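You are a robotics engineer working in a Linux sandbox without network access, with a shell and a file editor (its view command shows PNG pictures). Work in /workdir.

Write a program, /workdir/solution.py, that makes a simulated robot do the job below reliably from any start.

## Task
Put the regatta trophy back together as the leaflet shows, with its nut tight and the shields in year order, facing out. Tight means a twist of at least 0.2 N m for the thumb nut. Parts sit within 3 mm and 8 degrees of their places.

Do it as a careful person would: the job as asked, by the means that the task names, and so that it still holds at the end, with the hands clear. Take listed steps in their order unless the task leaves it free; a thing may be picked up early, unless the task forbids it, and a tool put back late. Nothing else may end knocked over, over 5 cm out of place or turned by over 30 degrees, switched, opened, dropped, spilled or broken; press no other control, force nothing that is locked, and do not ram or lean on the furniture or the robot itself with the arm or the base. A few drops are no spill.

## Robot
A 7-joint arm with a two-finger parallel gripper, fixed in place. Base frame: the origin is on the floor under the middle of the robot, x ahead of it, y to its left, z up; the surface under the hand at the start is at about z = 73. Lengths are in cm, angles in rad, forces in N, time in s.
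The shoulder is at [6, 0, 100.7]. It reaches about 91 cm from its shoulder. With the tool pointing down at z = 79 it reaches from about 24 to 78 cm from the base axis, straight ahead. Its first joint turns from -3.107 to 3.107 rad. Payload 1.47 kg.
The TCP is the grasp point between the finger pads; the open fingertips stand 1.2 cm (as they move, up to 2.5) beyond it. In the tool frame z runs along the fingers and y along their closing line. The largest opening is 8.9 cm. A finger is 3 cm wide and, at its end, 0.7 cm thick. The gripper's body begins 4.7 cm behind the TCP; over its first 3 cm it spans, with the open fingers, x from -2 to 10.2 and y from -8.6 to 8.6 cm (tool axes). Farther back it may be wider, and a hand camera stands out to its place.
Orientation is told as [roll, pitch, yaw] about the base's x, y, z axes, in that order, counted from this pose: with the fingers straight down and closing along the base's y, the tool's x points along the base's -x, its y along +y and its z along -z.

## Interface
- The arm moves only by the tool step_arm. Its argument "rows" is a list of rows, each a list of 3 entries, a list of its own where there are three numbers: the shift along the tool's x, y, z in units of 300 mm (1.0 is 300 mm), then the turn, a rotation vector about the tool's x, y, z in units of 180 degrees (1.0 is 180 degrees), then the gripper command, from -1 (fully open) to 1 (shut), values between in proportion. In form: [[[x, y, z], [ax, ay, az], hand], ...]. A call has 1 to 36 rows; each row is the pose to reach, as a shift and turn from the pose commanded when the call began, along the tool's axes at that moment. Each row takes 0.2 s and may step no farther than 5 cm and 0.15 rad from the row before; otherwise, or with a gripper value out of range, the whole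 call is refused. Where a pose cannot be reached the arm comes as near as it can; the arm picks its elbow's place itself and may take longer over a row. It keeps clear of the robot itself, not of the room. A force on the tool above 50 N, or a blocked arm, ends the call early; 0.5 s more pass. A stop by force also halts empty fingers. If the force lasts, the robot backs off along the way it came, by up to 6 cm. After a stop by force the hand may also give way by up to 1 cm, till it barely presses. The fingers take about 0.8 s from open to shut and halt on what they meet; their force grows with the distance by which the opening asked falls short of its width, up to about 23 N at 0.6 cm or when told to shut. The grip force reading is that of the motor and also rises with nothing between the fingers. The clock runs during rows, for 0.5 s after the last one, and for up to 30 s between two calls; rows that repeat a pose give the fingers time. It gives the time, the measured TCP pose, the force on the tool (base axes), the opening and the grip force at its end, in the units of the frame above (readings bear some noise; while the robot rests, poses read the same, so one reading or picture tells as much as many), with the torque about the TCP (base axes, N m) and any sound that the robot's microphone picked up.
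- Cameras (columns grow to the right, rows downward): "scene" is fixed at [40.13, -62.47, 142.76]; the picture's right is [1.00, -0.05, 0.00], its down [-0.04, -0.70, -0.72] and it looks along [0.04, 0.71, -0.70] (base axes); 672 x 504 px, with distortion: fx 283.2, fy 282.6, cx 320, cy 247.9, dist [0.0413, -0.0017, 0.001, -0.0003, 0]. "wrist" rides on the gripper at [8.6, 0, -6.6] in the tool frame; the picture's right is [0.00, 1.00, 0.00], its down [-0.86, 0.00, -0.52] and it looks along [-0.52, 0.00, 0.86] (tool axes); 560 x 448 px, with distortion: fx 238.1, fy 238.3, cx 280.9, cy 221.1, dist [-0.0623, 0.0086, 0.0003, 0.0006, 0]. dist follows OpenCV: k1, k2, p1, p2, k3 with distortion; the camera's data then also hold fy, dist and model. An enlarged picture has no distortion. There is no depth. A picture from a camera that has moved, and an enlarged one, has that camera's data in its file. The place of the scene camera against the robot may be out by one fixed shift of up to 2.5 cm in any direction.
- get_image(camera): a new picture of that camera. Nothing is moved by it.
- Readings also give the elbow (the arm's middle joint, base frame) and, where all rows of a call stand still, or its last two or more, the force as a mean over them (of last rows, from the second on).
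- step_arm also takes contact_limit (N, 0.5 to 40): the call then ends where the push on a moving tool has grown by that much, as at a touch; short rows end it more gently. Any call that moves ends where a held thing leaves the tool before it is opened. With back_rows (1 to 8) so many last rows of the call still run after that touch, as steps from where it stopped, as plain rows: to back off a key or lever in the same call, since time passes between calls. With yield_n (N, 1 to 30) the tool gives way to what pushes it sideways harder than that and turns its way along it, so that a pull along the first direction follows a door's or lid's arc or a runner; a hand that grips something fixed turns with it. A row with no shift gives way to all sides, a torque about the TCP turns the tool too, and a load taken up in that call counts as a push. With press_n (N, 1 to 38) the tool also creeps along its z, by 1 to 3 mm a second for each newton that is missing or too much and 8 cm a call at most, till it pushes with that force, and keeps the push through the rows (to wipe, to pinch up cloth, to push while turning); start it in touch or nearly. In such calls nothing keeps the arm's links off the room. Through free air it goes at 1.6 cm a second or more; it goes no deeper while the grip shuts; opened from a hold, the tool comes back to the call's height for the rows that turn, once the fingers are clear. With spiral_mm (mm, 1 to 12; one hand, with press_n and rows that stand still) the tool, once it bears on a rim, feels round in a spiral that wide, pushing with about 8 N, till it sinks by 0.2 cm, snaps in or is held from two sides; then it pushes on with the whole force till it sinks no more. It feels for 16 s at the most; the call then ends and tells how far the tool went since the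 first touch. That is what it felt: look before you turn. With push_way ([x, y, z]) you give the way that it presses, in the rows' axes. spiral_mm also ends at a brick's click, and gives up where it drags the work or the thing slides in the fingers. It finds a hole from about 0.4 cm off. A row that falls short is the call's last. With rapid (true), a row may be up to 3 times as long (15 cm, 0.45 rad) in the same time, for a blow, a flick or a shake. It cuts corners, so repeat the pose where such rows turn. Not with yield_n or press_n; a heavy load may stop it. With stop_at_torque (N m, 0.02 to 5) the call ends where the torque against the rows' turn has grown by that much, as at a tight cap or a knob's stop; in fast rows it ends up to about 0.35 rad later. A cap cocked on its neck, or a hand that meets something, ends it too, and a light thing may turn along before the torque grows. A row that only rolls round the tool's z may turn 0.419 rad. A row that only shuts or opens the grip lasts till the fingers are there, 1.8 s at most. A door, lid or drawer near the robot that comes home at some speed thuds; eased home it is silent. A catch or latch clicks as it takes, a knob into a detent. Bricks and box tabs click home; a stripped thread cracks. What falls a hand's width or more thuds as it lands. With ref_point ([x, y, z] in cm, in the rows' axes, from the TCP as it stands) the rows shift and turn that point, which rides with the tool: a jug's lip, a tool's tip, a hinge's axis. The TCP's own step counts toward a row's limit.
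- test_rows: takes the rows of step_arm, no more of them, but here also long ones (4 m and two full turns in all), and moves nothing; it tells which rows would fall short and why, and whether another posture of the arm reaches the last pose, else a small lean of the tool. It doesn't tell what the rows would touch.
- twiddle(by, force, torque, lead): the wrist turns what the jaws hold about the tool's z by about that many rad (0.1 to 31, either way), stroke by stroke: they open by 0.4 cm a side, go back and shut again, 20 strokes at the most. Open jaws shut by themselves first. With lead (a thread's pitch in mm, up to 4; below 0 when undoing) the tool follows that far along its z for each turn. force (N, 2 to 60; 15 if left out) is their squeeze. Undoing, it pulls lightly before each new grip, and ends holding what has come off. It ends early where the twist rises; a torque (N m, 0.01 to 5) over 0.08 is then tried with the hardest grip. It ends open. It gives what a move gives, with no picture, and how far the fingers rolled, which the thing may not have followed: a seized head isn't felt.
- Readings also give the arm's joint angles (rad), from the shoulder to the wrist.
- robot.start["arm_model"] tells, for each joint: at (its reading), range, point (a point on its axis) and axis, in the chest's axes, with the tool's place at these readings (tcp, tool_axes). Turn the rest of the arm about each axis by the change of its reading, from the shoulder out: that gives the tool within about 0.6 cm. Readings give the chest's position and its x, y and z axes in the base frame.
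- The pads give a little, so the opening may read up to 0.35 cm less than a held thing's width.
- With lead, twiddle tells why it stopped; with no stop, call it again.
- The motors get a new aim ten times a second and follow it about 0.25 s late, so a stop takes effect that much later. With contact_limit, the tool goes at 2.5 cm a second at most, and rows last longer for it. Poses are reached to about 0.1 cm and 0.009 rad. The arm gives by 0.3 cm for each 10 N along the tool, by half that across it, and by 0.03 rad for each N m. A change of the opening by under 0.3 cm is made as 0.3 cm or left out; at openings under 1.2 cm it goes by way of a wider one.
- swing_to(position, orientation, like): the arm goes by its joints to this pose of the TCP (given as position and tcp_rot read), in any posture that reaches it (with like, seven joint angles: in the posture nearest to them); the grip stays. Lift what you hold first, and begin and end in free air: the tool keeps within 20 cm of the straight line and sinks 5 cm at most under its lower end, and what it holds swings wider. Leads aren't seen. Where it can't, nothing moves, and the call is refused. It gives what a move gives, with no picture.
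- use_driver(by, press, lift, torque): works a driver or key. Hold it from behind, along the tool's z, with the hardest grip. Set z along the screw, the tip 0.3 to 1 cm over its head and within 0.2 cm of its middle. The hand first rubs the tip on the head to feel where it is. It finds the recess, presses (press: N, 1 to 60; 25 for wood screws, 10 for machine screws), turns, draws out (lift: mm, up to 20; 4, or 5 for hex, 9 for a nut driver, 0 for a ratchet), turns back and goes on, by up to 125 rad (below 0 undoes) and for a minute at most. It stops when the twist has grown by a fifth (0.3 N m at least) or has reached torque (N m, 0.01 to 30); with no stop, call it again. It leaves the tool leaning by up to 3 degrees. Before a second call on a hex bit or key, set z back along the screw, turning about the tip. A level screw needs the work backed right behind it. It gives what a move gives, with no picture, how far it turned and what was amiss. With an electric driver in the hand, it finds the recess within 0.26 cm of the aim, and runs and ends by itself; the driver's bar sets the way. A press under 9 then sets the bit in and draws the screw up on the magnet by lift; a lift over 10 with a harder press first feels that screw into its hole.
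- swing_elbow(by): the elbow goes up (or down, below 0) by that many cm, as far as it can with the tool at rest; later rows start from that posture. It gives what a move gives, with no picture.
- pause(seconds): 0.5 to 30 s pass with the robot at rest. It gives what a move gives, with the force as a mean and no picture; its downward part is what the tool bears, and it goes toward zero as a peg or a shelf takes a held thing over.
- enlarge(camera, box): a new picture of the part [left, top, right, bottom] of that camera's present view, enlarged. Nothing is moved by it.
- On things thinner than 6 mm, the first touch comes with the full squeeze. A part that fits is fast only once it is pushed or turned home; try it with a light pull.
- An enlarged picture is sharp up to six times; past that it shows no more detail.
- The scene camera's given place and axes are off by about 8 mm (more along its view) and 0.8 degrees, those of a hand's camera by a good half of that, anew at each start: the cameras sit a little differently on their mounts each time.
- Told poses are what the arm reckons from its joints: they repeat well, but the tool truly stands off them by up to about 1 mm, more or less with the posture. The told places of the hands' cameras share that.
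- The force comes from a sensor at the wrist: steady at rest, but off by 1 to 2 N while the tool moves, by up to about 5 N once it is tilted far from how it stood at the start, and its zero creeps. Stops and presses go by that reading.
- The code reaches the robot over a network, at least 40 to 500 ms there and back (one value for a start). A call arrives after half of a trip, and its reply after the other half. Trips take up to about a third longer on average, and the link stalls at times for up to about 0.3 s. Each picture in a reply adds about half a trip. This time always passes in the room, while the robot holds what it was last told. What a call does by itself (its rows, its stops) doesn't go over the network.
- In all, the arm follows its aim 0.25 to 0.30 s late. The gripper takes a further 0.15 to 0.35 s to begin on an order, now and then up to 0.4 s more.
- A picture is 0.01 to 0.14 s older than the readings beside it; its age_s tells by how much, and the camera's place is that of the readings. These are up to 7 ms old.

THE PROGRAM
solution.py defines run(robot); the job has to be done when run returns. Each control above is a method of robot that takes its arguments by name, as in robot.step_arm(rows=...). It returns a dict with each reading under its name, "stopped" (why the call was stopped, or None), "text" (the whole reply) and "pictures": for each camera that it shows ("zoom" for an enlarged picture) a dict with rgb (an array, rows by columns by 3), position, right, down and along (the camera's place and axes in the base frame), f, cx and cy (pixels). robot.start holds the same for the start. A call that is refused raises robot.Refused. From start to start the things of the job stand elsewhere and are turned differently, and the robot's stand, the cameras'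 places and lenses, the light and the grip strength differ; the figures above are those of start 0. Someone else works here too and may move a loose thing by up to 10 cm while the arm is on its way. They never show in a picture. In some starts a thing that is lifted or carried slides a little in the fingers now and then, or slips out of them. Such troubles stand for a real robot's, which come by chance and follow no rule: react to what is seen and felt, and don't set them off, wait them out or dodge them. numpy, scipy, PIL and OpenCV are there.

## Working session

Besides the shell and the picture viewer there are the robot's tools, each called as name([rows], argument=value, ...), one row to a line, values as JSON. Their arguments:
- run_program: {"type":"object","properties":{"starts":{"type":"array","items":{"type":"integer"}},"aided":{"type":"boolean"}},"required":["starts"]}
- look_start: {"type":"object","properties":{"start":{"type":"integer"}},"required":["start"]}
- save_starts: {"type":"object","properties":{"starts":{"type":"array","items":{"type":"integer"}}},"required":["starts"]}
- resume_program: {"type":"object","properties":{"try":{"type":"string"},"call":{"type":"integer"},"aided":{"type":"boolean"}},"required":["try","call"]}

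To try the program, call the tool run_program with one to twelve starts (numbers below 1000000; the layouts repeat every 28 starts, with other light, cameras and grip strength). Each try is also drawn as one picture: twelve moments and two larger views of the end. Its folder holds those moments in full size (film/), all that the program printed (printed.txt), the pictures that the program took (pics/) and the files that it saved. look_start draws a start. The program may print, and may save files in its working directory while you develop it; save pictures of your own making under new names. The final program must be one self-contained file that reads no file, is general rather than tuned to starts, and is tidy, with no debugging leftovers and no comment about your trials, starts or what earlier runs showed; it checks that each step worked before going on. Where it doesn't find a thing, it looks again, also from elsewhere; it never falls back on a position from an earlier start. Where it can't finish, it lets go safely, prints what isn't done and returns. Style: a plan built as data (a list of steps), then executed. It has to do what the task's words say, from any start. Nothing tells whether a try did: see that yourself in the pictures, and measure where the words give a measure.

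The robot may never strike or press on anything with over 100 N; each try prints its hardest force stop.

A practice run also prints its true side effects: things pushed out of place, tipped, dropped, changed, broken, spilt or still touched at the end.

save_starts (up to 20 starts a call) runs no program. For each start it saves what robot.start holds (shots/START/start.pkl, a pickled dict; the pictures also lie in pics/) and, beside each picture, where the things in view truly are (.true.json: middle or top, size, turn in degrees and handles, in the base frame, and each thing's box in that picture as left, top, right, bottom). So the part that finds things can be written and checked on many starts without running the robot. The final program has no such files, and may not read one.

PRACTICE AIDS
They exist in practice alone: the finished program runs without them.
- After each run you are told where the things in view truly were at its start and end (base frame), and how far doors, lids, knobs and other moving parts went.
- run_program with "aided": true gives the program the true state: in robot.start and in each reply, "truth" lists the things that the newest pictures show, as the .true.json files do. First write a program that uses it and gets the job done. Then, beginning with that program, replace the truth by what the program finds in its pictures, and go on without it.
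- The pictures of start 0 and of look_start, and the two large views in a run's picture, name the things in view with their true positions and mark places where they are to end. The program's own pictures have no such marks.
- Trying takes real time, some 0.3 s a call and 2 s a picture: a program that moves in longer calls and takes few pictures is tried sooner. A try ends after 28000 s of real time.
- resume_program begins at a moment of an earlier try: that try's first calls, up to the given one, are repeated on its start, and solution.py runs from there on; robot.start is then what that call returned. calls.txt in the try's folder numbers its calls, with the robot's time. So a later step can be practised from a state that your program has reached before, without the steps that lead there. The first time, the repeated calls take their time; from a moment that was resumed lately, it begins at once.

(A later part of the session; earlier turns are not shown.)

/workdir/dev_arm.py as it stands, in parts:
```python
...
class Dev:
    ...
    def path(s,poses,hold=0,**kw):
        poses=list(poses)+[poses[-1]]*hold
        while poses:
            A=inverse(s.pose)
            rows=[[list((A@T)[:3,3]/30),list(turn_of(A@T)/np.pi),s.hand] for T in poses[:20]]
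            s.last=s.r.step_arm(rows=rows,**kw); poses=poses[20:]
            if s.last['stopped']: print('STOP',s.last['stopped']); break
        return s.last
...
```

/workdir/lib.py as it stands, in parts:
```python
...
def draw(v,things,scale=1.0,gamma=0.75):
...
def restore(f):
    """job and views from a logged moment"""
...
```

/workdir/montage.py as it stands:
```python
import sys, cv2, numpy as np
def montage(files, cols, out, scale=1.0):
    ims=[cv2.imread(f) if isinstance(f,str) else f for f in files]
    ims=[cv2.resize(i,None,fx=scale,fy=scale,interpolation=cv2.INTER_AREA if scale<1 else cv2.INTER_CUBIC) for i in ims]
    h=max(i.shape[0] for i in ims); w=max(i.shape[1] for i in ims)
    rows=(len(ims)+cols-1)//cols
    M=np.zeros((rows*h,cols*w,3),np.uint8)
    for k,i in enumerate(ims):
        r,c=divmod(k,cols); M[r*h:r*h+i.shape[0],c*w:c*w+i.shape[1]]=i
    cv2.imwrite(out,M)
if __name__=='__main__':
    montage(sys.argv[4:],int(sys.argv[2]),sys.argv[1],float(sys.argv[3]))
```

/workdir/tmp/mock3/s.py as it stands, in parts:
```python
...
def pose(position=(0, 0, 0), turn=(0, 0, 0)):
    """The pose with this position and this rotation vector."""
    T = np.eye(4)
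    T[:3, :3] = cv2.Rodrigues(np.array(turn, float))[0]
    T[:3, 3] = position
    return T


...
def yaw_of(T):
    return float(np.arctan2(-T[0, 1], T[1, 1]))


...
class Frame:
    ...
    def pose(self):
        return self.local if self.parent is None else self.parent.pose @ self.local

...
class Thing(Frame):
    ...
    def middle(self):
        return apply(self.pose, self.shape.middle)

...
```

run_program(starts=[3,14,11,15,16,18,19,20,21,22,25,26], aided=true)

```text
start 3: the program ran to its end; ended at 1129 s after 563 calls; force stops 0; side effects: none; picture: runs/019_start3/film.png
truly, at the start (base frame, cm): trophy plinth middle [43.7, 38.8, 80.2], turned -49.0 degrees; round tier middle [35.5, 68.8, 73.9], turned -111.0 degrees; bell foot middle [16.6, 70.8, 73.8], turned 101.0 degrees; column middle [21.7, 62.8, 74.3], turned -64.0 degrees; sea disc middle [29.7, 50.0, 73.6], turned -173.0 degrees; boat hull middle [14.3, 35.3, 74.3], turned 128.0 degrees; mainsail middle [58.9, 24.9, 83.0], turned -43.0 degrees; jib sail middle [67.0, 17.3, 81.3], turned -43.0 degrees; rudder middle [58.0, 17.6, 76.2], turned -43.0 degrees; year shield middle [50.4, 9.0, 76.0], turned -38.0 degrees; year shield middle [37.1, 19.3, 76.0], turned -38.0 degrees; year shield middle [54.8, 5.6, 76.0], turned -38.0 degrees; year shield middle [45.9, 12.4, 76.0], turned -38.0 degrees; year shield middle [41.5, 15.9, 76.0], turned -38.0 degrees; thumb nut middle [30.8, 23.7, 73.7], turned -86.0 degrees; shield strip middle [45.9, 12.4, 74.0], turned -38.0 degrees
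truly, at the end (base frame, cm): trophy plinth middle [43.7, 38.8, 80.2], turned -49.0 degrees; round tier middle [44.1, 39.2, 77.3], turned 90.0 degrees; bell foot middle [44.1, 39.2, 79.0], turned -98.0 degrees; column middle [44.2, 39.3, 81.1], turned -21.0 degrees; sea disc middle [44.1, 39.2, 83.0], turned -107.0 degrees; boat hull middle [43.7, 39.8, 84.9], turned -49.0 degrees; mainsail middle [45.0, 38.6, 91.8], turned -49.0 degrees; jib sail middle [39.6, 44.6, 90.1], turned -49.0 degrees; rudder middle [48.4, 34.4, 85.0], turned -49.0 degrees; year shield middle [34.7, 42.1, 77.4], turned -48.0 degrees; year shield middle [37.5, 38.9, 77.4], turned -49.0 degrees; year shield middle [40.3, 35.8, 77.4], turned -49.0 degrees; year shield middle [43.2, 32.7, 77.4], turned -49.0 degrees; year shield middle [45.8, 29.5, 77.4], turned -49.0 degrees; thumb nut middle [44.2, 39.2, 86.9], turned 157.0 degrees; shield strip middle [45.9, 12.4, 74.0], turned -38.0 degrees

start 14: the program ran to its end; ended at 1019 s after 510 calls; force stops 0; side effects: none; picture: runs/019_start14/film.png
truly, at the start (base frame, cm): trophy plinth middle [38.7, 37.4, 80.2], turned -45.0 degrees; round tier middle [14.0, 34.2, 73.9], turned -10.0 degrees; bell foot middle [22.0, 73.3, 73.8], turned -94.0 degrees; column middle [6.6, 68.5, 74.3], turned -29.0 degrees; sea disc middle [21.9, 58.2, 73.6], turned 7.0 degrees; boat hull middle [4.4, 47.1, 74.3], turned 129.0 degrees; mainsail middle [57.7, 27.0, 83.0], turned -33.0 degrees; jib sail middle [67.0, 20.9, 81.3], turned -33.0 degrees; rudder middle [58.1, 19.5, 76.2], turned -33.0 degrees; year shield middle [33.9, 16.9, 76.0], turned -41.0 degrees; year shield middle [21.2, 27.9, 76.0], turned -41.0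 degrees; year shield middle [38.2, 13.3, 76.0], turned -41.0 degrees; year shield middle [29.7, 20.6, 76.0], turned -41.0 degrees; year shield middle [25.4, 24.2, 76.0], turned -41.0 degrees; thumb nut middle [25.4, 49.3, 73.7], turned -42.0 degrees; leaflet middle [52.0, 54.8, 86.3], turned -45.0 degrees
truly, at the end (base frame, cm): trophy plinth middle [38.7, 37.4, 80.2], turned -45.0 degrees; round tier middle [39.1, 38.0, 77.3], turned -77.0 degrees; bell foot middle [39.2, 37.9, 79.0], turned -142.0 degrees; column middle [39.2, 38.0, 81.1], turned 16.0 degrees; sea disc middle [39.1, 37.9, 83.0], turned -16.0 degrees; boat hull middle [38.6, 38.5, 84.9], turned -44.0 degrees; mainsail middle [39.8, 37.3, 91.8], turned -44.0 degrees; jib sail middle [34.1, 42.8, 90.1], turned -44.0 degrees; rudder middle [43.7, 33.5, 85.0], turned -44.0 degrees; year shield middle [29.5, 40.1, 77.4], turned -45.0 degrees; year shield middle [32.5, 37.2, 77.4], turned -45.0 degrees; year shield middle [35.6, 34.2, 77.4], turned -44.0 degrees; year shield middle [38.5, 31.2, 77.4], turned -45.0 degrees; year shield middle [41.5, 28.4, 77.4], turned -45.0 degrees; thumb nut middle [39.2, 37.9, 86.9], turned -23.0 degrees; shield strip middle [29.7, 20.6, 74.0], turned -41.0 degrees

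start 11: the program ran to its end; ended at 1366 s after 627 calls; force stops 0; side effects: none; picture: runs/019_start11/film.png
truly, at the start (base frame, cm): trophy plinth middle [54.1, 3.9, 80.2], turned -89.0 degrees; round tier middle [42.3, 3.9, 73.9], turned 107.0 degrees; bell foot middle [51.6, 46.8, 73.8], turned 15.0 degrees; column middle [37.9, 42.7, 74.3], turned 151.0 degrees; sea disc middle [51.9, 27.6, 73.6], turned 49.0 degrees; boat hull middle [37.9, 26.8, 74.3], turned 113.0 degrees; mainsail middle [58.4, -17.0, 83.0], turned -81.0 degrees; jib sail middle [60.2, -28.0, 81.3], turned -81.0 degrees; rudder middle [53.2, -22.3, 76.2], turned -81.0 degrees; year shield middle [36.7, -21.7, 76.0], turned -104.0 degrees; year shield middle [40.7, -5.4, 76.0], turned -104.0 degrees; year shield middle [35.4, -27.2, 76.0], turned -104.0 degrees; year shield middle [38.1, -16.3, 76.0], turned -104.0 degrees; year shield middle [39.4, -10.8, 76.0], turned -104.0 degrees; thumb nut middle [31.4, 10.1, 73.7], turned -179.0 degrees; sail block middle [56.1, -21.6, 75.2], turned -81.0 degrees
truly, at the end (base frame, cm): trophy plinth middle [54.1, 3.9, 80.2], turned -89.0 degrees; round tier middle [54.8, 4.0, 77.3], turned -23.0 degrees; bell foot middle [54.7, 3.9, 79.0], turned 69.0 degrees; column middle [54.8, 3.9, 81.1], turned 107.0 degrees; sea disc middle [54.8, 4.0, 83.0], turned 33.0 degrees; boat hull middle [54.8, 4.7, 84.9], turned -89.0 degrees; mainsail middle [54.8, 2.9, 91.8], turned -89.0 degrees; jib sail middle [57.8, 3.7, 78.6], turned 9.0 degrees; rudder middle [54.9, -2.5, 85.0], turned -89.0 degrees; year shield middle [49.4, 12.2, 77.4], turned -89.0 degrees; year shield middle [49.5, 8.0, 77.4], turned -89.0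 degrees; year shield middle [49.6, 3.8, 77.4], turned -89.0 degrees; year shield middle [49.8, -0.4, 77.4], turned -89.0 degrees; year shield middle [49.7, -4.6, 77.4], turned -89.0 degrees; thumb nut middle [54.8, 3.9, 86.9], turned -19.0 degrees; leaflet middle [74.2, 7.5, 86.3], turned -89.0 degrees

start 15: the program ran to its end; ended at 898 s after 475 calls; force stops 0; side effects: none; picture: runs/019_start15/film.png
truly, at the start (base frame, cm): trophy plinth middle [39.2, 32.7, 80.2], turned -45.0 degrees; round tier middle [28.7, 54.6, 73.9], turned -71.0 degrees; bell foot middle [22.4, 42.8, 73.8], turned -140.0 degrees; column middle [17.5, 50.7, 74.3], turned 124.0 degrees; sea disc middle [21.5, 30.8, 73.6], turned -85.0 degrees; boat hull middle [3.9, 55.1, 74.3], turned -114.0 degrees; mainsail middle [61.2, 25.3, 83.0], turned -41.0 degrees; jib sail middle [69.6, 18.0, 81.3], turned -41.0 degrees; rudder middle [60.6, 17.9, 76.2], turned -41.0 degrees; year shield middle [44.0, 3.8, 76.0], turned -52.0 degrees; year shield middle [33.7, 17.0, 76.0], turned -52.0 degrees; year shield middle [47.5, -0.6, 76.0], turned -52.0 degrees; year shield middle [40.6, 8.2, 76.0], turned -52.0 degrees; year shield middle [37.1, 12.6, 76.0], turned -52.0 degrees; thumb nut middle [12.9, 32.4, 73.7], turned -150.0 degrees; shield strip middle [40.6, 8.2, 74.0], turned -52.0 degrees
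truly, at the end (base frame, cm): trophy plinth middle [39.2, 32.7, 80.2], turned -45.0 degrees; round tier middle [39.6, 33.3, 77.3], turned -139.0 degrees; bell foot middle [39.6, 33.2, 79.0], turned 21.0 degrees; column middle [39.7, 33.2, 81.1], turned 102.0 degrees; sea disc middle [39.7, 33.2, 83.0], turned -154.0 degrees; boat hull middle [39.1, 33.8, 84.9], turned -45.0 degrees; mainsail middle [40.3, 32.6, 91.8], turned -45.0 degrees; jib sail middle [34.7, 38.2, 90.1], turned -45.0 degrees; rudder middle [44.1, 28.7, 85.0], turned -45.0 degrees; year shield middle [30.0, 35.5, 77.4], turned -45.0 degrees; year shield middle [32.9, 32.4, 77.4], turned -45.0 degrees; year shield middle [36.0, 29.5, 77.4], turned -46.0 degrees; year shield middle [38.9, 26.6, 77.4], turned -45.0 degrees; year shield middle [41.9, 23.6, 77.4], turned -46.0 degrees; thumb nut middle [39.6, 33.2, 86.9], turned -129.0 degrees; shield strip middle [40.6, 8.2, 74.0], turned -52.0 degrees

start 16: the program ran to its end; ended at 929 s after 507 calls; force stops 0; side effects: none; picture: runs/019_start16/film.png
truly, at the start (base frame, cm): trophy plinth middle [49.9, 43.0, 80.2], turned -47.0 degrees; round tier middle [31.9, 56.5, 73.9], turned 52.0 degrees; bell foot middle [25.3, 69.0, 73.8], turned -80.0 degrees; column middle [40.8, 66.1, 74.3], turned -103.0 degrees; sea disc middle [12.9, 68.7, 73.6], turned -126.0 degrees; boat hull middle [19.4, 47.1, 74.3], turned -15.0 degrees; mainsail middle [62.7, 27.6, 83.0], turned -45.0 degrees; jib sail middle [70.5, 19.7, 81.3], turned -45.0 degrees; rudder middle [61.5, 20.3, 76.2], turned -45.0 degrees; year shield middle [48.4, 20.0, 76.0], turned -44.0 degrees; year shield middle [36.3, 31.7, 76.0], turned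 -44.0 degrees; year shield middle [52.4, 16.1, 76.0], turned -44.0 degrees; year shield middle [44.4, 23.9, 76.0], turned -44.0 degrees; year shield middle [40.4, 27.8, 76.0], turned -44.0 degrees; thumb nut middle [41.7, 17.2, 73.7], turned 25.0 degrees; shield strip middle [44.4, 23.9, 74.0], turned -44.0 degrees
truly, at the end (base frame, cm): trophy plinth middle [49.9, 43.0, 80.2], turned -47.0 degrees; round tier middle [50.3, 43.5, 77.3], turned -16.0 degrees; bell foot middle [50.3, 43.5, 79.0], turned -93.0 degrees; column middle [50.4, 43.5, 81.1], turned -61.0 degrees; sea disc middle [50.4, 43.6, 83.0], turned 98.0 degrees; boat hull middle [49.9, 44.1, 84.9], turned -47.0 degrees; mainsail middle [51.1, 42.8, 91.8], turned -47.0 degrees; jib sail middle [45.7, 48.7, 90.1], turned -47.0 degrees; rudder middle [54.8, 38.8, 85.0], turned -47.0 degrees; year shield middle [40.9, 46.2, 77.4], turned -47.0 degrees; year shield middle [43.7, 43.0, 77.4], turned -47.0 degrees; year shield middle [46.7, 40.1, 77.4], turned -47.0 degrees; year shield middle [49.4, 36.9, 77.4], turned -47.0 degrees; year shield middle [52.3, 33.8, 77.4], turned -47.0 degrees; thumb nut middle [50.4, 43.5, 86.9], turned 85.0 degrees; shield strip middle [44.4, 23.9, 74.0], turned -44.0 degrees

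start 18: the program ran to its end; ended at 602 s after 381 calls; force stops 0; side effects: none; picture: runs/019_start18/film.png
truly, at the start (base frame, cm): trophy plinth middle [53.3, 46.6, 80.2], turned 122.0 degrees; round tier middle [30.8, 63.9, 73.9], turned -138.0 degrees; bell foot middle [42.7, 65.8, 73.8], turned -42.0 degrees; column middle [42.6, 40.2, 74.3], turned -170.0 degrees; sea disc middle [23.6, 71.4, 73.6], turned 113.0 degrees; boat hull middle [25.0, 57.5, 74.3], turned -42.0 degrees; mainsail middle [64.6, 27.0, 83.0], turned -40.0 degrees; jib sail middle [73.1, 19.9, 81.3], turned -40.0 degrees; rudder middle [64.1, 19.6, 76.2], turned -40.0 degrees; year shield middle [56.4, 15.9, 76.0], turned -35.0 degrees; year shield middle [42.6, 25.5, 76.0], turned -35.0 degrees; year shield middle [61.0, 12.8, 76.0], turned -35.0 degrees; year shield middle [51.8, 19.1, 76.0], turned -35.0 degrees; year shield middle [47.2, 22.3, 76.0], turned -35.0 degrees; thumb nut middle [38.7, 33.7, 73.7], turned -174.0 degrees; shield strip middle [51.8, 19.1, 74.0], turned -35.0 degrees
truly, at the end (base frame, cm): trophy plinth middle [53.3, 46.6, 80.2], turned 122.0 degrees; round tier middle [30.8, 63.9, 73.9], turned -138.0 degrees; bell foot middle [42.7, 65.8, 73.8], turned -42.0 degrees; sea disc middle [23.6, 71.4, 73.6], turned 113.0 degrees; boat hull middle [25.0, 57.5, 74.3], turned -42.0 degrees; mainsail middle [64.6, 27.0, 83.0], turned -40.0 degrees; jib sail middle [73.1, 19.9, 81.3], turned -40.0 degrees; rudder middle [64.1, 19.6, 76.2], turned -40.0 degrees; year shield middle [61.5, 41.8, 77.4], turned 122.0 degrees; year shield middle [59.4, 45.4, 77.4], turned 122.0 degrees; year shield middle [57.2, 48.9, 77.4],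 turned 121.0 degrees; year shield middle [55.0, 52.5, 77.4], turned 122.0 degrees; year shield middle [52.7, 56.2, 77.4], turned 122.0 degrees; leaflet middle [66.2, 61.9, 86.3], turned -45.0 degrees; sail block middle [65.8, 22.1, 75.2], turned -40.0 degrees; shield strip middle [51.8, 19.1, 74.0], turned -34.0 degrees

start 19: the program ran to its end; ended at 1023 s after 487 calls; force stops 0; side effects: none; picture: runs/019_start19/film.png
truly, at the start (base frame, cm): trophy plinth middle [38.7, 50.1, 80.2], turned -31.0 degrees; round tier middle [21.4, 60.3, 73.9], turned 99.0 degrees; bell foot middle [8.3, 64.6, 73.8], turned 43.0 degrees; column middle [18.6, 68.1, 74.3], turned -18.0 degrees; sea disc middle [8.0, 79.8, 73.6], turned -53.0 degrees; boat hull middle [3.7, 58.1, 74.3], turned -48.0 degrees; mainsail middle [61.7, 36.7, 83.0], turned -57.0 degrees; jib sail middle [67.6, 27.3, 81.3], turned -57.0 degrees; rudder middle [59.0, 29.8, 76.2], turned -57.0 degrees; year shield middle [47.3, 19.1, 76.0], turned -40.0 degrees; year shield middle [34.4, 29.9, 76.0], turned -40.0 degrees; year shield middle [51.6, 15.6, 76.0], turned -40.0 degrees; year shield middle [43.0, 22.7, 76.0], turned -40.0 degrees; year shield middle [38.7, 26.3, 76.0], turned -40.0 degrees; thumb nut middle [46.9, 29.4, 73.7], turned 80.0 degrees; shield strip middle [43.0, 22.7, 74.0], turned -40.0 degrees
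truly, at the end (base frame, cm): trophy plinth middle [38.7, 50.1, 80.2], turned -31.0 degrees; round tier middle [39.1, 50.8, 77.3], turned 47.0 degrees; bell foot middle [39.1, 50.8, 79.0], turned 14.0 degrees; column middle [39.1, 50.7, 81.1], turned -161.0 degrees; sea disc middle [39.1, 50.7, 83.0], turned -55.0 degrees; boat hull middle [38.4, 51.1, 84.9], turned -31.0 degrees; mainsail middle [39.9, 50.2, 91.8], turned -31.0 degrees; jib sail middle [33.0, 54.3, 90.1], turned -30.0 degrees; rudder middle [44.5, 47.4, 85.0], turned -31.0 degrees; year shield middle [29.3, 50.6, 77.4], turned -31.0 degrees; year shield middle [32.8, 48.3, 77.4], turned -31.0 degrees; year shield middle [36.4, 46.3, 77.4], turned -31.0 degrees; year shield middle [40.1, 44.2, 77.4], turned -31.0 degrees; year shield middle [43.7, 42.0, 77.4], turned -31.0 degrees; thumb nut middle [39.1, 50.7, 86.9], turned 1.0 degrees; leaflet middle [54.3, 64.6, 86.3], turned -46.0 degrees

start 20: the program ran to its end; ended at 888 s after 525 calls; force stops 0; side effects: none; picture: runs/019_start20/film.png
truly, at the start (base frame, cm): trophy plinth middle [41.7, 48.4, 80.2], turned -39.0 degrees; round tier middle [28.0, 74.9, 73.9], turned 140.0 degrees; bell foot middle [13.8, 66.5, 73.8], turned 27.0 degrees; column middle [18.6, 58.1, 74.3], turned -26.0 degrees; sea disc middle [27.1, 64.1, 73.6], turned 30.0 degrees; boat hull middle [13.9, 49.1, 74.3], turned 126.0 degrees; mainsail middle [60.3, 30.2, 83.0], turned -42.0 degrees; jib sail middle [68.6, 22.8, 81.3], turned -42.0 degrees; rudder middle [59.6, 22.8, 76.2], turned -42.0 degrees; year shield middle [51.2, 18.5, 76.0], turned -48.0 degrees; year shield middle [40.0, 31.0, 76.0], turned -48.0 degrees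; year shield middle [54.9, 14.3, 76.0], turned -48.0 degrees; year shield middle [47.5, 22.7, 76.0], turned -48.0 degrees; year shield middle [43.8, 26.8, 76.0], turned -48.0 degrees; thumb nut middle [20.2, 68.9, 73.7], turned -64.0 degrees
truly, at the end (base frame, cm): trophy plinth middle [41.7, 48.4, 80.2], turned -39.0 degrees; round tier middle [42.2, 48.9, 77.3], turned -105.0 degrees; bell foot middle [22.5, 50.5, 73.8], turned 0.0 degrees; column middle [18.6, 58.1, 74.3], turned -26.0 degrees; sea disc middle [27.1, 64.1, 73.6], turned 30.0 degrees; boat hull middle [13.9, 49.1, 74.3], turned 126.0 degrees; mainsail middle [60.3, 30.2, 83.0], turned -42.0 degrees; jib sail middle [68.6, 22.8, 81.3], turned -42.0 degrees; rudder middle [59.6, 22.8, 76.2], turned -42.0 degrees; year shield middle [32.4, 50.2, 77.4], turned -40.0 degrees; year shield middle [35.7, 47.6, 77.4], turned -39.0 degrees; year shield middle [38.9, 44.9, 77.4], turned -39.0 degrees; year shield middle [42.1, 42.2, 77.4], turned -40.0 degrees; year shield middle [45.3, 39.5, 77.4], turned -40.0 degrees; thumb nut middle [20.2, 68.9, 73.7], turned -64.0 degrees; shield strip middle [47.5, 22.7, 74.0], turned -48.0 degrees

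start 21: the program ran to its end; ended at 463 s after 235 calls; force stops 0; side effects: none; picture: runs/019_start21/film.png
truly, at the start (base frame, cm): trophy plinth middle [38.7, 47.5, 80.2], turned 142.0 degrees; round tier middle [18.7, 67.1, 73.9], turned 144.0 degrees; bell foot middle [23.7, 57.7, 73.8], turned -4.0 degrees; column middle [17.4, 54.6, 74.3], turned -116.0 degrees; sea disc middle [19.5, 44.4, 73.6], turned 166.0 degrees; boat hull middle [5.7, 55.5, 74.3], turned -50.0 degrees; mainsail middle [57.0, 28.9, 83.0], turned -33.0 degrees; jib sail middle [66.4, 22.9, 81.3], turned -33.0 degrees; rudder middle [57.5, 21.5, 76.2], turned -33.0 degrees; year shield middle [47.8, 15.0, 76.0], turned -40.0 degrees; year shield middle [34.9, 25.7, 76.0], turned -40.0 degrees; year shield middle [52.1, 11.4, 76.0], turned -40.0 degrees; year shield middle [43.5, 18.5, 76.0], turned -40.0 degrees; year shield middle [39.2, 22.1, 76.0], turned -40.0 degrees; thumb nut middle [27.6, 65.3, 73.7], turned -174.0 degrees
truly, at the end (base frame, cm): trophy plinth middle [38.7, 47.5, 80.2], turned 142.0 degrees; round tier middle [18.7, 67.1, 73.9], turned 144.0 degrees; bell foot middle [23.7, 57.7, 73.8], turned -4.0 degrees; column middle [17.4, 54.6, 74.3], turned -116.0 degrees; sea disc middle [19.5, 44.4, 73.6], turned 166.0 degrees; boat hull middle [5.7, 55.5, 74.3], turned -50.0 degrees; mainsail middle [57.0, 28.9, 83.0], turned -33.0 degrees; jib sail middle [66.4, 22.9, 81.3], turned -33.0 degrees; rudder middle [57.5, 21.5, 76.2], turned -33.0 degrees; year shield middle [47.8, 15.0, 76.0], turned -40.0 degrees; year shield middle [34.9, 25.7, 76.0], turned -40.0 degrees; year shield middle [41.7, 51.8, 78.2], turned 147.0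 degrees; year shield middle [43.5, 18.5, 76.0], turned -40.0 degrees; year shield middle [39.2, 22.1, 76.0], turned -40.0 degrees; thumb nut middle [27.6, 65.3, 73.7], turned -174.0 degrees; leaflet middle [54.7, 58.6, 86.3], turned -44.0 degrees

start 22: the program ran to its end; ended at 995 s after 503 calls; force stops 0; side effects: none; picture: runs/019_start22/film.png
truly, at the start (base frame, cm): trophy plinth middle [32.8, 54.2, 80.2], turned -41.0 degrees; round tier middle [7.2, 56.4, 73.9], turned -146.0 degrees; bell foot middle [12.8, 47.4, 73.8], turned 87.0 degrees; column middle [4.9, 70.8, 74.3], turned 142.0 degrees; sea disc middle [16.5, 68.6, 73.6], turned -136.0 degrees; boat hull middle [-0.6, 76.9, 74.3], turned 45.0 degrees; mainsail middle [48.8, 40.8, 83.0], turned -49.0 degrees; jib sail middle [56.1, 32.4, 81.3], turned -49.0 degrees; rudder middle [47.2, 33.5, 76.2], turned -49.0 degrees; year shield middle [31.0, 23.2, 76.0], turned -42.0 degrees; year shield middle [18.6, 34.5, 76.0], turned -42.0 degrees; year shield middle [35.1, 19.4, 76.0], turned -42.0 degrees; year shield middle [26.9, 26.9, 76.0], turned -42.0 degrees; year shield middle [22.7, 30.7, 76.0], turned -42.0 degrees; thumb nut middle [34.4, 34.1, 73.7], turned 89.0 degrees; shield strip middle [26.9, 26.9, 74.0], turned -42.0 degrees
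truly, at the end (base frame, cm): trophy plinth middle [32.8, 54.2, 80.2], turned -41.0 degrees; round tier middle [33.2, 54.7, 77.3], turned -143.0 degrees; bell foot middle [33.3, 54.7, 79.0], turned 113.0 degrees; column middle [33.2, 54.8, 81.1], turned 13.0 degrees; sea disc middle [33.2, 54.7, 83.0], turned 138.0 degrees; boat hull middle [32.7, 55.3, 84.9], turned -41.0 degrees; mainsail middle [34.0, 54.2, 91.8], turned -41.0 degrees; jib sail middle [27.9, 59.4, 90.1], turned -40.0 degrees; rudder middle [38.1, 50.7, 85.0], turned -41.0 degrees; year shield middle [23.5, 56.4, 77.4], turned -41.0 degrees; year shield middle [26.6, 53.6, 77.4], turned -41.0 degrees; year shield middle [29.7, 50.8, 77.4], turned -41.0 degrees; year shield middle [33.0, 48.1, 77.4], turned -41.0 degrees; year shield middle [36.0, 45.2, 77.4], turned -41.0 degrees; thumb nut middle [33.3, 54.7, 86.9], turned 46.0 degrees; leaflet middle [47.5, 66.3, 86.3], turned -45.0 degrees

start 25: the program ran to its end; ended at 1173 s after 536 calls; force stops 0; side effects: none; picture: runs/019_start25/film.png
truly, at the start (base frame, cm): trophy plinth middle [37.3, 43.6, 80.2], turned -49.0 degrees; round tier middle [14.5, 56.3, 73.9], turned 127.0 degrees; bell foot middle [2.3, 70.3, 73.8], turned -47.0 degrees; column middle [15.6, 65.4, 74.3], turned -6.0 degrees; sea disc middle [22.4, 39.3, 73.6], turned -105.0 degrees; boat hull middle [9.8, 48.5, 74.3], turned -51.0 degrees; mainsail middle [55.9, 30.1, 83.0], turned -67.0 degrees; jib sail middle [60.2, 19.9, 81.3], turned -67.0 degrees; rudder middle [52.1, 23.7, 76.2], turned -67.0 degrees; year shield middle [46.0, 15.1, 76.0], turned -44.0 degrees; year shield middle [33.9, 26.7, 76.0], turned -44.0 degrees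; year shield middle [50.1, 11.2, 76.0], turned -44.0 degrees; year shield middle [42.0, 19.0, 76.0], turned -44.0 degrees; year shield middle [38.0, 22.9, 76.0], turned -44.0 degrees; thumb nut middle [17.6, 72.2, 73.7], turned -76.0 degrees; sail block middle [54.8, 25.1, 75.2], turned -67.0 degrees
truly, at the end (base frame, cm): trophy plinth middle [37.3, 43.6, 80.2], turned -49.0 degrees; round tier middle [37.8, 44.1, 77.3], turned -120.0 degrees; bell foot middle [37.8, 44.1, 79.0], turned 131.0 degrees; column middle [37.8, 44.0, 81.1], turned -4.0 degrees; sea disc middle [37.8, 44.1, 83.0], turned 95.0 degrees; boat hull middle [37.3, 44.7, 84.9], turned -49.0 degrees; mainsail middle [38.5, 43.4, 91.8], turned -49.0 degrees; jib sail middle [33.2, 49.4, 90.1], turned -48.0 degrees; rudder middle [42.0, 39.4, 85.0], turned -49.0 degrees; year shield middle [28.3, 47.0, 77.4], turned -49.0 degrees; year shield middle [31.1, 43.9, 77.4], turned -49.0 degrees; year shield middle [33.9, 40.6, 77.4], turned -49.0 degrees; year shield middle [36.6, 37.5, 77.4], turned -50.0 degrees; year shield middle [39.4, 34.4, 77.4], turned -49.0 degrees; thumb nut middle [37.8, 44.1, 86.9], turned 150.0 degrees; shield strip middle [42.0, 19.0, 74.0], turned -44.0 degrees

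start 26: the program ran to its end; ended at 1080 s after 580 calls; force stops 0; side effects: none; picture: runs/019_start26/film.png
truly, at the start (base frame, cm): trophy plinth middle [26.1, 47.3, 80.2], turned -43.0 degrees; round tier middle [6.7, 43.4, 73.9], turned -85.0 degrees; bell foot middle [17.0, 38.7, 73.8], turned 49.0 degrees; column middle [18.5, 71.3, 74.3], turned 150.0 degrees; sea disc middle [5.9, 62.2, 73.6], turned 25.0 degrees; boat hull middle [-6.1, 55.4, 74.3], turned -78.0 degrees; mainsail middle [48.9, 38.7, 83.0], turned -42.0 degrees; jib sail middle [57.2, 31.3, 81.3], turned -42.0 degrees; rudder middle [48.2, 31.3, 76.2], turned -42.0 degrees; year shield middle [32.7, 18.6, 76.0], turned -47.0 degrees; year shield middle [21.4, 31.0, 76.0], turned -47.0 degrees; year shield middle [36.5, 14.5, 76.0], turned -47.0 degrees; year shield middle [28.9, 22.7, 76.0], turned -47.0 degrees; year shield middle [25.1, 26.9, 76.0], turned -47.0 degrees; thumb nut middle [8.9, 73.2, 73.7], turned -15.0 degrees; shield strip middle [28.9, 22.7, 74.0], turned -47.0 degrees
truly, at the end (base frame, cm): trophy plinth middle [26.1, 47.3, 80.2], turned -43.0 degrees; round tier middle [26.5, 47.8, 77.3], turned 7.0 degrees; bell foot middle [26.5, 47.8, 79.0], turned 3.0 degrees; column middle [26.5, 47.9, 81.1], turned -163.0 degrees; sea disc middle [26.6, 47.8, 83.0], turned -63.0 degrees; boat hull middle [26.0, 48.3, 84.9], turned -43.0 degrees; mainsail middle [27.3, 47.1, 91.8], turned -43.0 degrees; jib sail middle [21.4, 52.5, 90.1], turned -42.0 degrees; rudder middle [31.3, 43.5, 85.0], turned -43.0 degrees; year shield middle [16.8, 49.7, 77.4], turned -43.0 degrees; year shield middle [19.9, 46.8, 77.4], turned -43.0 degrees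; year shield middle [23.0, 44.0, 77.4], turned -43.0 degrees; year shield middle [26.1, 41.2, 77.4], turned -43.0 degrees; year shield middle [29.2, 38.3, 77.4], turned -43.0 degrees; thumb nut middle [26.6, 47.8, 86.9], turned 71.0 degrees; shield strip middle [28.9, 22.7, 74.0], turned -47.0 degrees
```

```bash
cd /workdir; grep -c "spiral" runs/019_start*/printed.txt | tr '\n' ' '; echo; grep -n "trying\|REFUSED\|Stop\|Not done\|together\|MOVED\|Traceback\|drag\|sounded" runs/019_start*/printed.txt | sed 's/runs.019_//; s/printed.txt://' | cut -c1-150 | awk -F'[/:]' '{k=$1 $3; c[k]++; if (c[k]<=2) print}'
```

```text
runs/019_start11/printed.txt:6 runs/019_start14/printed.txt:0 runs/019_start15/printed.txt:1 runs/019_start16/printed.txt:1 runs/019_start18/printed.txt:0 runs/019_start19/printed.txt:1 runs/019_start20/printed.txt:1 runs/019_start21/printed.txt:1 runs/019_start22/printed.txt:2 runs/019_start25/printed.txt:4 runs/019_start26/printed.txt:0 runs/019_start3/printed.txt:1 
start11/161:   MOVED thumb nut [54.8, 4.0, 88.0] [54.8, 3.9, 87.2] 46.0 -174.0 0 call 379
start11/201:   sounded [-0.08  0.    0.47]
start11/209:the jib does not go in; trying again
start11/216:   sounded [ 0.16  0.01 -0.32]
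start11/224:   MOVED jib sail [55.2, 13.3, 90.6] [57.8, 3.7, 78.6] -87.0 9.0 90 call 496
start11/228:the jib is not where it was; trying again
start11/238:   MOVED beer bottle [41.5, -57.1, 80.9] [50.3, -57.1, 80.9] -68.0 -79.0 0 call 600
start11/245:Stopping: the jib is nowhere to be seen.
start11/246:Not done: jib.
start14/69:   sounded [-0.1   0.01  0.31]
start14/185:   sounded [-0.02  0.    0.59]
start14/213:The trophy is together.
start15/196:The trophy is together.
start16/203:The trophy is together.
start18/302:Stopping: too many attempts to proofread the plinth have failed.
start18/303:Not done: round tier, bell foot, column, sea disc, hull, thumb nut, rudder, mainsail, jib.
start19/205:The trophy is together.
start20/58:the red shield has slipped out of the fingers; trying again
start20/85:   sounded [0.06 0.01 0.41]
start20/238:Stopping: too many attempts to thread the bell foot have failed.
start20/239:Not done: bell foot, column, sea disc, hull, thumb nut, rudder, mainsail, jib.
start21/37:   sounded [-1.08 -0.01  1.57]
start21/41:the blue shield has slipped out of the fingers; trying again
start21/59:Stopping: the blue shield is nowhere to be seen.
start21/60:Not done: blue shield, white shield, red shield, yellow shield, green shield, round tier, bell foot, column, sea disc, hull, thumb nut, rud
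start22/1:   MOVED beer bottle [66.2, -0.4, 80.9] [72.3, -6.6, 80.9] -23.0 -34.0 0 call 18
start22/209:The trophy is together.
start25/221:   sounded [-0.    0.02  2.41]
start25/225:The trophy is together.
start26/243:The trophy is together.
start3/109:  drag bell foot False
start3/110:no grip on the bell foot serves; trying again
start3/114:   MOVED bell foot [16.6, 70.8, 73.8] [8.4, 65.6, 73.8] 101.0 100.0 0 call 290
start3/117:the bell foot is not where it was; trying again
start3/219:The trophy is together.
```

```bash
cd /workdir && awk '/^jib c/{f=1} f' runs/019_start11/printed.txt | cut -c1-190 | head -50
```

```text
jib c 439 t 928.0 cpu 108
  grip w 0.3 lean 15 cost 0.28 rise 4.5 [-0.4  0.4  0.   1.7 -0.3  0.9  1.1]
   centre [ 8.67  0.02 -6.75] bias [0.04 0.03 0.04]
  106_conf_jib c 446 [0.88, 0.87] [ 0.04  0.03 -0.01] [-0.1  0.1 -0. ] true-off [ 0.  -0.1 -0. ]
  107_conf_jib c 449 [0.93, 0.88] [ 0.03  0.08 -0.02] [ 0.2  0.1 -0.1] true-off [-0.  -0.1 -0. ]
  108_held_jib c 452 [0.85] [ 0.    0.01 -0.  ] [ 0.2 -0.1 -0.1] w0.28 true-off [ 0.  -0.  -0.1]
  spot hull [-6.   0.   2.6] 1.0 short 0.0 lean 15 cost 0.3 rise 13.5 [ 0.3  0.1  0.   1.5 -0.2  1.6  1.9]
  109_conf_plinth c 459 [0.81]  true-off [ 0.1  0.  -0.1]
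  110_held_jib c 462 [0.73] [0. 0. 0.] [0. 0. 0.] w0.28 home [-0.42  0.    1.71] [-0.2  0.1 -0.4] true-off [ 0.1 -0.3  1.3]
  111_conf_plinth c 463 [0.8]  true-off [ 0.1  0.  -0.1]
    step_arm c 467 [55.47, 9.87, 98.87] [-0.7, -0.3, 0.4] w 0.28  stopped in row 30: the force on the tool changed by as much as was ask 
   sounded [-0.08  0.    0.47]
    step_arm c 470 [54.85, 9.92, 98.88] [-1.3, 0.2, 0.5] w 0.28  stopped in row 16: the force on the tool changed by as much as was ask 
    step_arm c 471 [54.95, 9.69, 98.6] [-1.4, -0.5, 5.9] w 0.28 spiral  
    step_arm c 472 [54.96, 9.72, 98.59] [-1.3, -0.3, 0.5] w 0.28  stopped in row 4: the force on the tool changed by as much as was aske 
    step_arm c 473 [54.92, 9.48, 98.35] [-1.4, 0.7, 5.6] w 0.32 spiral  
    step_arm c 474 [54.93, 9.4, 98.32] [-1.2, -0.7, 0.8] w 0.32  stopped in row 4: the force on the tool changed by as much as was aske 
    step_arm c 475 [54.53, 8.88, 97.73] [0.7, -1.5, 6.1] w 0.32 spiral  
   inserted [ 1.   -0.13  1.05] [0.7, -1.5, 6.1]
the jib does not go in; trying again
jib c 476 t 1055.6 cpu 113
  spot hull [-6.   0.   2.6] 1.0 short 0.0 lean 15 cost 0.3 rise 13.5 [ 0.3  0.1  0.   1.5 -0.3  1.6  1.9]
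  112_conf_plinth c 479 [0.78]  true-off [ 0.   0.  -0.1]
  113_held_jib c 482 [0.61] [0. 0. 0.] [0. 0. 0.] w0.28 home [-0.18  0.01  0.47] [-0.2 -8.2 -0.7] true-off [0.1 0.5 1.2]
  114_conf_plinth c 483 [0.78]  true-off [ 0.   0.  -0.1]
    step_arm c 487 [55.54, 9.83, 98.01] [-1.1, -0.5, 0.7] w 0.28  stopped in row 28: the force on the tool changed by as much as was ask 
   sounded [ 0.16  0.01 -0.32]
    step_arm c 490 [54.89, 9.83, 98.01] [-1.5, -0.3, 0.4] w 0.28  stopped in row 15: the force on the tool changed by as much as was ask 
    step_arm c 491 [55.02, 10.1, 97.76] [-2.1, -2.1, 6.6] w 0.28 spiral  
    step_arm c 492 [54.98, 10.1, 97.74] [-1.3, -0.6, -0.1] w 0.32  stopped in row 4: the force on the tool changed by as much as was aske 
    step_arm c 493 [55.17, 10.08, 97.17] [-2.2, -0.8, 8.1] w 0.32 spiral  
    step_arm c 494 [55.22, 9.99, 96.99] [-1.8, -0.4, 0.0] w 0.32  stopped in row 4: the force on the tool changed by as much as was aske 
    step_arm c 495 [55.11, 10.34, 94.62] [-1.3, 0.0, 0.7] w 0.28 spiral stopped in row 3: it sank and bears again, or is held from two sides;  
   inserted [-0.86  0.73 -1.17] [-1.3, 0.0, 0.7]
   MOVED jib sail [55.2, 13.3, 90.6] [57.8, 3.7, 78.6] -87.0 9.0 90 call 496
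    step_arm c 496 [55.11, 10.35, 94.62] [-1.3, -0.1, 0.1] w 1.59   ['heard: thud']
  115_MISS_jib c 498 [0.37, 0.78] [0. 0. 0.] [0. 0. 0.] true-off [  3.1  -7.3 -11.5]
  116_MISS_jib c 505 [0.25, 0.78] [0. 0. 0.] [0. 0. 0.] true-off [  3.1  -7.3 -11.5]
the jib is not where it was; trying again
  117_rank_jib c 516 [0.39] [(0.47, 39.5, -12.9, 75.6, (-0.0), None), (0.43, 59.8, 13.3, 76.9, (-0.0), None), (0.4, 39.8, -2.6, 75.6, (-0.0), None)] true-off [18.4 12.5  3.2]
  118_rank_jib c 526 [0.26] [(0.26, 39.4, -12.9, 75.6, (-0.0), None), (0.11, 37.9, -12.7, 75.6, (-0.0), None)] true-off [18.4 12.5  3.2]
  single_out jib False [ 39.4 -12.9  75.6] [ 0.06 -1.   -0.04]
  119_rank_jib c 549 [0.57] [(0.57, 84.4, -11.9, 73.5, (-0.0), None), (0.56, 50.1, 15.4, 76.9, (-0.0), None), (0.55, 58.5, 55.8, 73.6, (-0.0), None)] true-off [-22.7  14.5   5.3]
  120_rank_jib c 555 [0.28] [(0.28, 84.2, -11.6, 73.5, (-0.0), None), (0.14, 82.3, -14.0, 73.5, (-0.0), None)] true-off [-22.5  14.3   5.3]
  121_rank_jib c 564 [0.27] [(0.34, 50.1, 15.3, 76.9, (-0.0), None), (0.29, 55.4, 14.1, 76.9, (-0.0), None), (0.18, 58.2, 15.5, 76.9, (-0.0), None)] true-off [ 6.7 -7.6  2. ]
  122_rank_jib c 572 [0.26] [(0.38, 58.6, 56.2, 73.6, (-0.0), None)] true-off [ -4.7 -53.6   5.2]
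  single_out jib False [58.6 56.2 73.5] [-0.06 -0.99 -0.1 ]
  123_rank_jib c 595 [0.58] [(0.58, 54.9, -36.1, 73.6, (-0.0), None), (0.55, 49.4, -7.9, 76.9, (-0.0), None), (0.55, 49.5, -5.4, 76.9, (-0.0), None)] true-off [ 6.8 40.9  5.2]
   MOVED beer bottle [41.5, -57.1, 80.9] [50.3, -57.1, 80.9] -68.0 -79.0 0 call 600
  124_rank_jib c 603 [0.19] [(0.29, 55.2, -36.4, 73.6, (-0.0), None), (0.22, 54.6, -32.7, 77.9, (-0.0), None), (0.22, 52.0, -37.0, 73.6, (-0.0), None)] true-off [ 6.5 41.1  5.2]
```

```bash
cd /workdir && grep -B4 -A4 "sounded" runs/019_start{14,20,25}/printed.txt | sed 's/runs.019_//; s/printed.txt.//' | cut -c1-175; echo; sed -n 26,60p runs/019_start21/printed.txt | cut -c1-210; cat > t29.py <<'E'
from lib import *
ims=[]
for a in sys.argv[2:]:
    s,n=a.split(':'); f=glob.glob(f'runs/{int(sys.argv[1]):03d}_start{s}/{int(n):03d}_*.pkl')[0]; job,vs=restore(f); v=vs[-1]
    word=os.path.basename(f)[:-4].split('_')[2]; p=[t for t in job.things.values() if t.name.split()[0]==word][0]
    print(a,p.name,p.middle.round(2),p.pose[2,:3].round(2),round(np.degrees(yaw_of(p.pose))),[(t['centre'],t.get('yaw'),t.get('tilt')) for t in v.truth or [] if 'centre' in t and np.linalg.norm(t['centre']-p.middle)<4])
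    ims.append(draw(v,[p]))
montage(ims,min(3,len(ims)),'tmp/m.png')
E
python t29.py 19 11:108 11:110 11:113 21:18 21:20 21:21
```

```text
start14/  038_conf_plinth c 166 [0.8]  true-off [ 0.1  0.  -0.1]
start14/  039_held_red c 169 [0.82] [0. 0. 0.] [0. 0. 0.] w0.4 true-off [ 0.1  0.  -0.1]
start14/  040_conf_plinth c 170 [0.84]  true-off [ 0.1 -0.  -0.1]
start14/    step_arm c 173 [30.1, 40.59, 81.36] [0.1, -0.1, 0.4] w 0.4  stopped in row 18: the force on the tool changed by as much as was ask 
start14/   sounded [-0.1   0.01  0.31]
start14/   inserted [0.01 0.   0.01] [-0.3, -0.1, 0.0]
start14/  041_conf_red c 180 [0.93, 0.86] [0.02 0.03 0.09] [ 0.8 -0.2  0.2] true-off [ 0.1 -0.  -0.1]
start14/yellow shield c 180 t 300.7 cpu 53
start14/  grip w 0.4 lean 0 cost 0.03 rise 4.5 [ 0.7 -0.3  0.   2.8 -0.   0.7  1.4]
--
start14/  102_conf_plinth c 431 [0.9]  true-off [ 0.2 -0.  -0.1]
start14/  103_held_rudder c 434 [0.81] [0. 0. 0.] [0. 0. 0.] w0.99 home [-0.02  0.    0.39] [-0.  -0.  -0.2] true-off [ 0.2  0.  -0.2]
start14/  104_conf_plinth c 435 [0.9]  true-off [ 0.1 -0.  -0.1]
start14/    step_arm c 438 [45.14, 33.24, 93.61] [-0.7, -0.2, 0.4] w 0.99  stopped in row 12: the force on the tool changed by as much as was ask 
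start14/   sounded [-0.02  0.    0.59]
start14/   inserted [-0.   -0.01  0.04] [-0.9, 0.8, -0.3]
start14/  105_conf_rudder c 445 [0.76, 0.93] [ 0.05 -0.01  0.07] [ 0.7  0.5 -0.3] true-off [ 0.1 -0.  -0.1]
start14/mainsail c 445 t 906.3 cpu 98
start14/  grip w 0.3 lean -2 cost 0.06 rise 9.0 [0.5 0.4 0.  1.6 0.  1.2 1. ]
--
start20/  042_conf_plinth c 203 [0.83]  true-off [ 0.   0.  -0.1]
start20/  043_held_yellow c 206 [0.82] [-0.01  0.    0.02] [ 0.1  0.3 -0.3] w0.4 home [0.07 0.   0.3 ] [0.2 0.3 0.1] true-off [ 0.1  0.  -0. ]
start20/  044_conf_plinth c 207 [0.76]  true-off [ 0.  0. -0.]
start20/    step_arm c 210 [42.6, 42.78, 81.48] [-0.1, 0.3, 0.0] w 0.4  stopped in row 19: the force on the tool changed by as much as was ask 
start20/   sounded [0.06 0.01 0.41]
start20/   inserted [-0.02 -0.01  0.03] [1.5, 1.3, 0.1]
start20/  045_conf_yellow c 217 [0.88, 0.86] [ 0.02 -0.05  0.07] [-0.7 -0.7  0.7] true-off [ 0.   0.  -0.1]
start20/green shield c 217 t 349.0 cpu 55
start20/  grip w 0.4 lean 0 cost 0.03 rise 4.5 [ 0.6  0.2  0.   2.2 -0.   0.7  1.5]
--
start25/  117_conf_plinth c 509 [0.85]  true-off [ 0.1  0.1 -0.1]
start25/  118_held_jib c 512 [0.82] [-0.01  0.01  0.01] [ 0.1 -0.2  0.1] w0.28 home [0.   0.01 2.34] [ 0.1 -0.   0.3] true-off [-0.   0.1 -0. ]
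start25/  119_conf_plinth c 513 [0.84]  true-off [ 0.1  0.1 -0.1]
start25/    step_arm c 516 [34.76, 48.97, 100.54] [-0.3, -1.0, 0.1] w 0.28  stopped in row 36: the force on the tool changed by as much as was ask 
start25/   sounded [-0.    0.02  2.41]
start25/   inserted [-0.12 -0.03  0.04] [-0.5, -0.9, 0.8]
start25/  120_conf_jib c 523 [0.93, 0.8] [ 0.03 -0.03 -0.01] [ 0.4 -0.8  0.1] true-off [ 0.1  0.  -0.1]
start25/  121_conf_plinth c 531 [0.87]  true-off [ 0.1  0.1 -0.1]
start25/The trophy is together.

blue shield c 65 t 132.7 cpu 40
  grip w 0.4 lean 35 cost 0.65 rise 4.5 [ 0.4  0.1  0.   2.4 -1.1  0.6  2. ]
   centre [ 8.73 -0.   -6.76] bias [-0.03  0.04 -0.04]
  014_conf_blue c 73 [0.9, 0.82] [ 0.01  0.   -0.  ] [-0.  -0.  -0.1] true-off [ 0.1 -0.  -0. ]
  015_conf_blue c 76 [0.91, 0.8] [-0. -0. -0.] [ 0.4 -0.  -0.4] true-off [ 0.1 -0.  -0. ]
  016_held_blue c 79 [0.82] [-0.01 -0.01 -0.01] [ 0.  -0.1  0.1] w0.4 true-off [ 0.2 -0.1 -1.9]
  spot plinth [ 0.  -4.5  3.4] 1.0 short 0.0 lean 35 cost 0.87 rise 6.0 [ 0.8  0.7  0.   1.4  0.7  1.2 -2. ]
  017_conf_plinth c 85 [0.85]  true-off [ 0.1 -0.  -0.1]
  018_held_blue c 88 [0.89] [0. 0. 0.] [0. 0. 0.] w0.4 home [-1.06 -0.01  1.53] [-0.   0.1  0.1] true-off [ 0.  0. -0.]
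  019_conf_plinth c 89 [0.92]  true-off [ 0.1 -0.  -0.1]
    step_arm c 92 [41.47, 50.15, 83.33] [2.5, 2.0, 0.8] w 0.4  stopped in row 27: the force on the tool changed by as much as was ask 
   sounded [-1.08 -0.01  1.57]
    step_arm c 95 [41.87, 50.86, 83.45] [2.4, 2.3, 1.0] w 0.4  stopped in row 16: the force on the tool changed by as much as was ask 
    step_arm c 96 [41.74, 51.15, 83.39] [1.9, 1.9, 6.1] w 0.4 spiral  
    step_arm c 97 [41.74, 51.44, 83.38] [2.1, 2.7, 2.4] w 0.0  stopped in row 5: the force on the tool changed by as much as was aske 
the blue shield has slipped out of the fingers; trying again
  020_rank_blue c 108 [0.63] [(0.63, 51.0, 31.3, 77.6, (-0.0), None), (0.63, 51.0, 31.3, 77.6, (-0.0), None), (0.58, 41.3, 51.0, 77.1, (1.0), 'plinth')] true-off [ -8.3 -12.3  -1.6]
  021_rank_blue c 118 [0.27] [(0.27, 51.1, 31.3, 77.6, (-0.0), None), (0.27, 51.1, 31.3, 77.6, (-0.0), None), (0.11, 51.4, 31.4, 77.6, (-0.0), None)] true-off [ -8.4 -12.3  -1.6]
  022_rank_blue c 130 [0.28] [(0.28, 51.1, 31.4, 77.6, (-0.0), None), (0.27, 51.1, 31.4, 77.6, (-0.0), None), (0.11, 49.9, 29.6, 77.6, (-0.0), None)] true-off [ -8.5 -12.3  -1.6]
  023_rank_blue c 140 [0.52, 0.72] [(0.57, 41.3, 50.9, 77.3, (1.0), 'plinth'), (0.56, 41.3, 50.9, 76.9, (1.0), 'plinth')] true-off [ 0.4  0.9 -0.1]
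  single_out blue shield False [41.2 51.  77.3] [ 0.04 -0.    1.  ]
  024_rank_blue c 163 [0.68] [(0.68, 70.4, 14.6, 73.2, (-0.0), None), (0.68, 70.4, 14.6, 73.2, (-0.0), None), (0.67, 8.4, 87.6, 73.3, (-0.0), None)] true-off [-21.9  -0.3   2.8]
  025_rank_blue c 172 [0.3] [(0.31, 70.3, 14.6, 73.2, (-0.0), None), (0.31, 70.3, 14.6, 73.2, (-0.0), None), (0.3, 71.9, 16.2, 73.2, (-0.0), None)] true-off [-21.8  -0.3   2.8]
  026_rank_blue c 182 [0.31] [(0.33, 71.9, 16.1, 73.2, (-0.0), None), (0.32, 72.0, 16.2, 73.2, (-0.0), None), (0.29, 70.3, 14.6, 73.2, (-0.0), None)] true-off [-23.4  -1.8   2.8]
  027_rank_blue c 194 [0.33] [(0.32, 8.2, 87.6, 73.3, (-0.0), None)] true-off [ 34.1 -34.9   4.9]
  single_out blue shield False [ 8.1 87.4 73.3] [0.   1.   0.05]
  028_rank_blue c 218 [0.65] [(0.65, 72.9, 17.5, 73.2, (-0.0), None), (0.64, 100.6, 41.6, 73.2, (-0.0), None), (0.64, 100.6, 41.6, 73.2, (-0.0), None)] true-off [-24.3  -3.1   2.8]
  029_rank_blue c 227 [0.4] [(0.4, 73.0, 17.3, 73.2, (-0.0), None)] true-off [-24.4  -2.9   2.8]
  030_rank_blue c 227 [0.0] [(0.0, 100.6, 41.6, 73.2, (-0.0), None), (0.0, 100.6, 41.6, 73.2, (-0.0), None), (0.0, 97.1, 41.9, 73.2, (-0.0), None)]
  031_rank_blue c 227 [0.0] [(0.0, 100.6, 41.6, 73.2, (-0.0), None), (0.0, 100.6, 41.6, 73.2, (-0.0), None), (0.0, 97.1, 41.9, 73.2, (-0.0), None)]
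  single_out blue shield False [100.6  41.6  73.2] [-0.  1. -0.]
  032_rank_blue c 228 [0.0, 0.0] [(0.05, 52.0, 11.4, 75.0, (1.0), 'strip'), (0.05, 41.4, 51.0, 76.5, (1.0), 'plinth'), (0.05, 41.4, 51.0, 77.1, (1.0), 'plinth')]
  single_out blue shield False [41.4 51.  77.1] [-0.  0.  1.]
Stopping: the blue shield is nowhere to be seen.
Not done: blue shield, white shield, red shield, yellow shield, green shield, round tier, bell foot, column, sea disc, hull, thumb nut, rudder, mainsail, jib.
11:108 jib [ 60.19 -27.87  85.75] [-0.  0.  1.] -81 [([60.2, -27.9, 85.7], -81.0, 0)]
11:110 jib [54.6  10.91 92.15] [ 0.01 -0.02  1.  ] -89 [([54.7, 10.6, 93.4], -89.0, 4)]
11:113 jib [54.61 11.87 93.9 ] [-0.13 -0.01  0.99] -89 [([54.7, 12.4, 95.1], -90.0, 18)]
21:18 blue shield [41.37 51.07 78.11] [-0. -0.  1.] 142 [([41.4, 51.1, 78.1], 142.0, 1)]
21:20 blue shield [51.82 30.8  77.59] [-0. -1. -0.] 51 []
21:21 blue shield [51.93 30.78 77.59] [ 0.  1. -0.] -131 []
```

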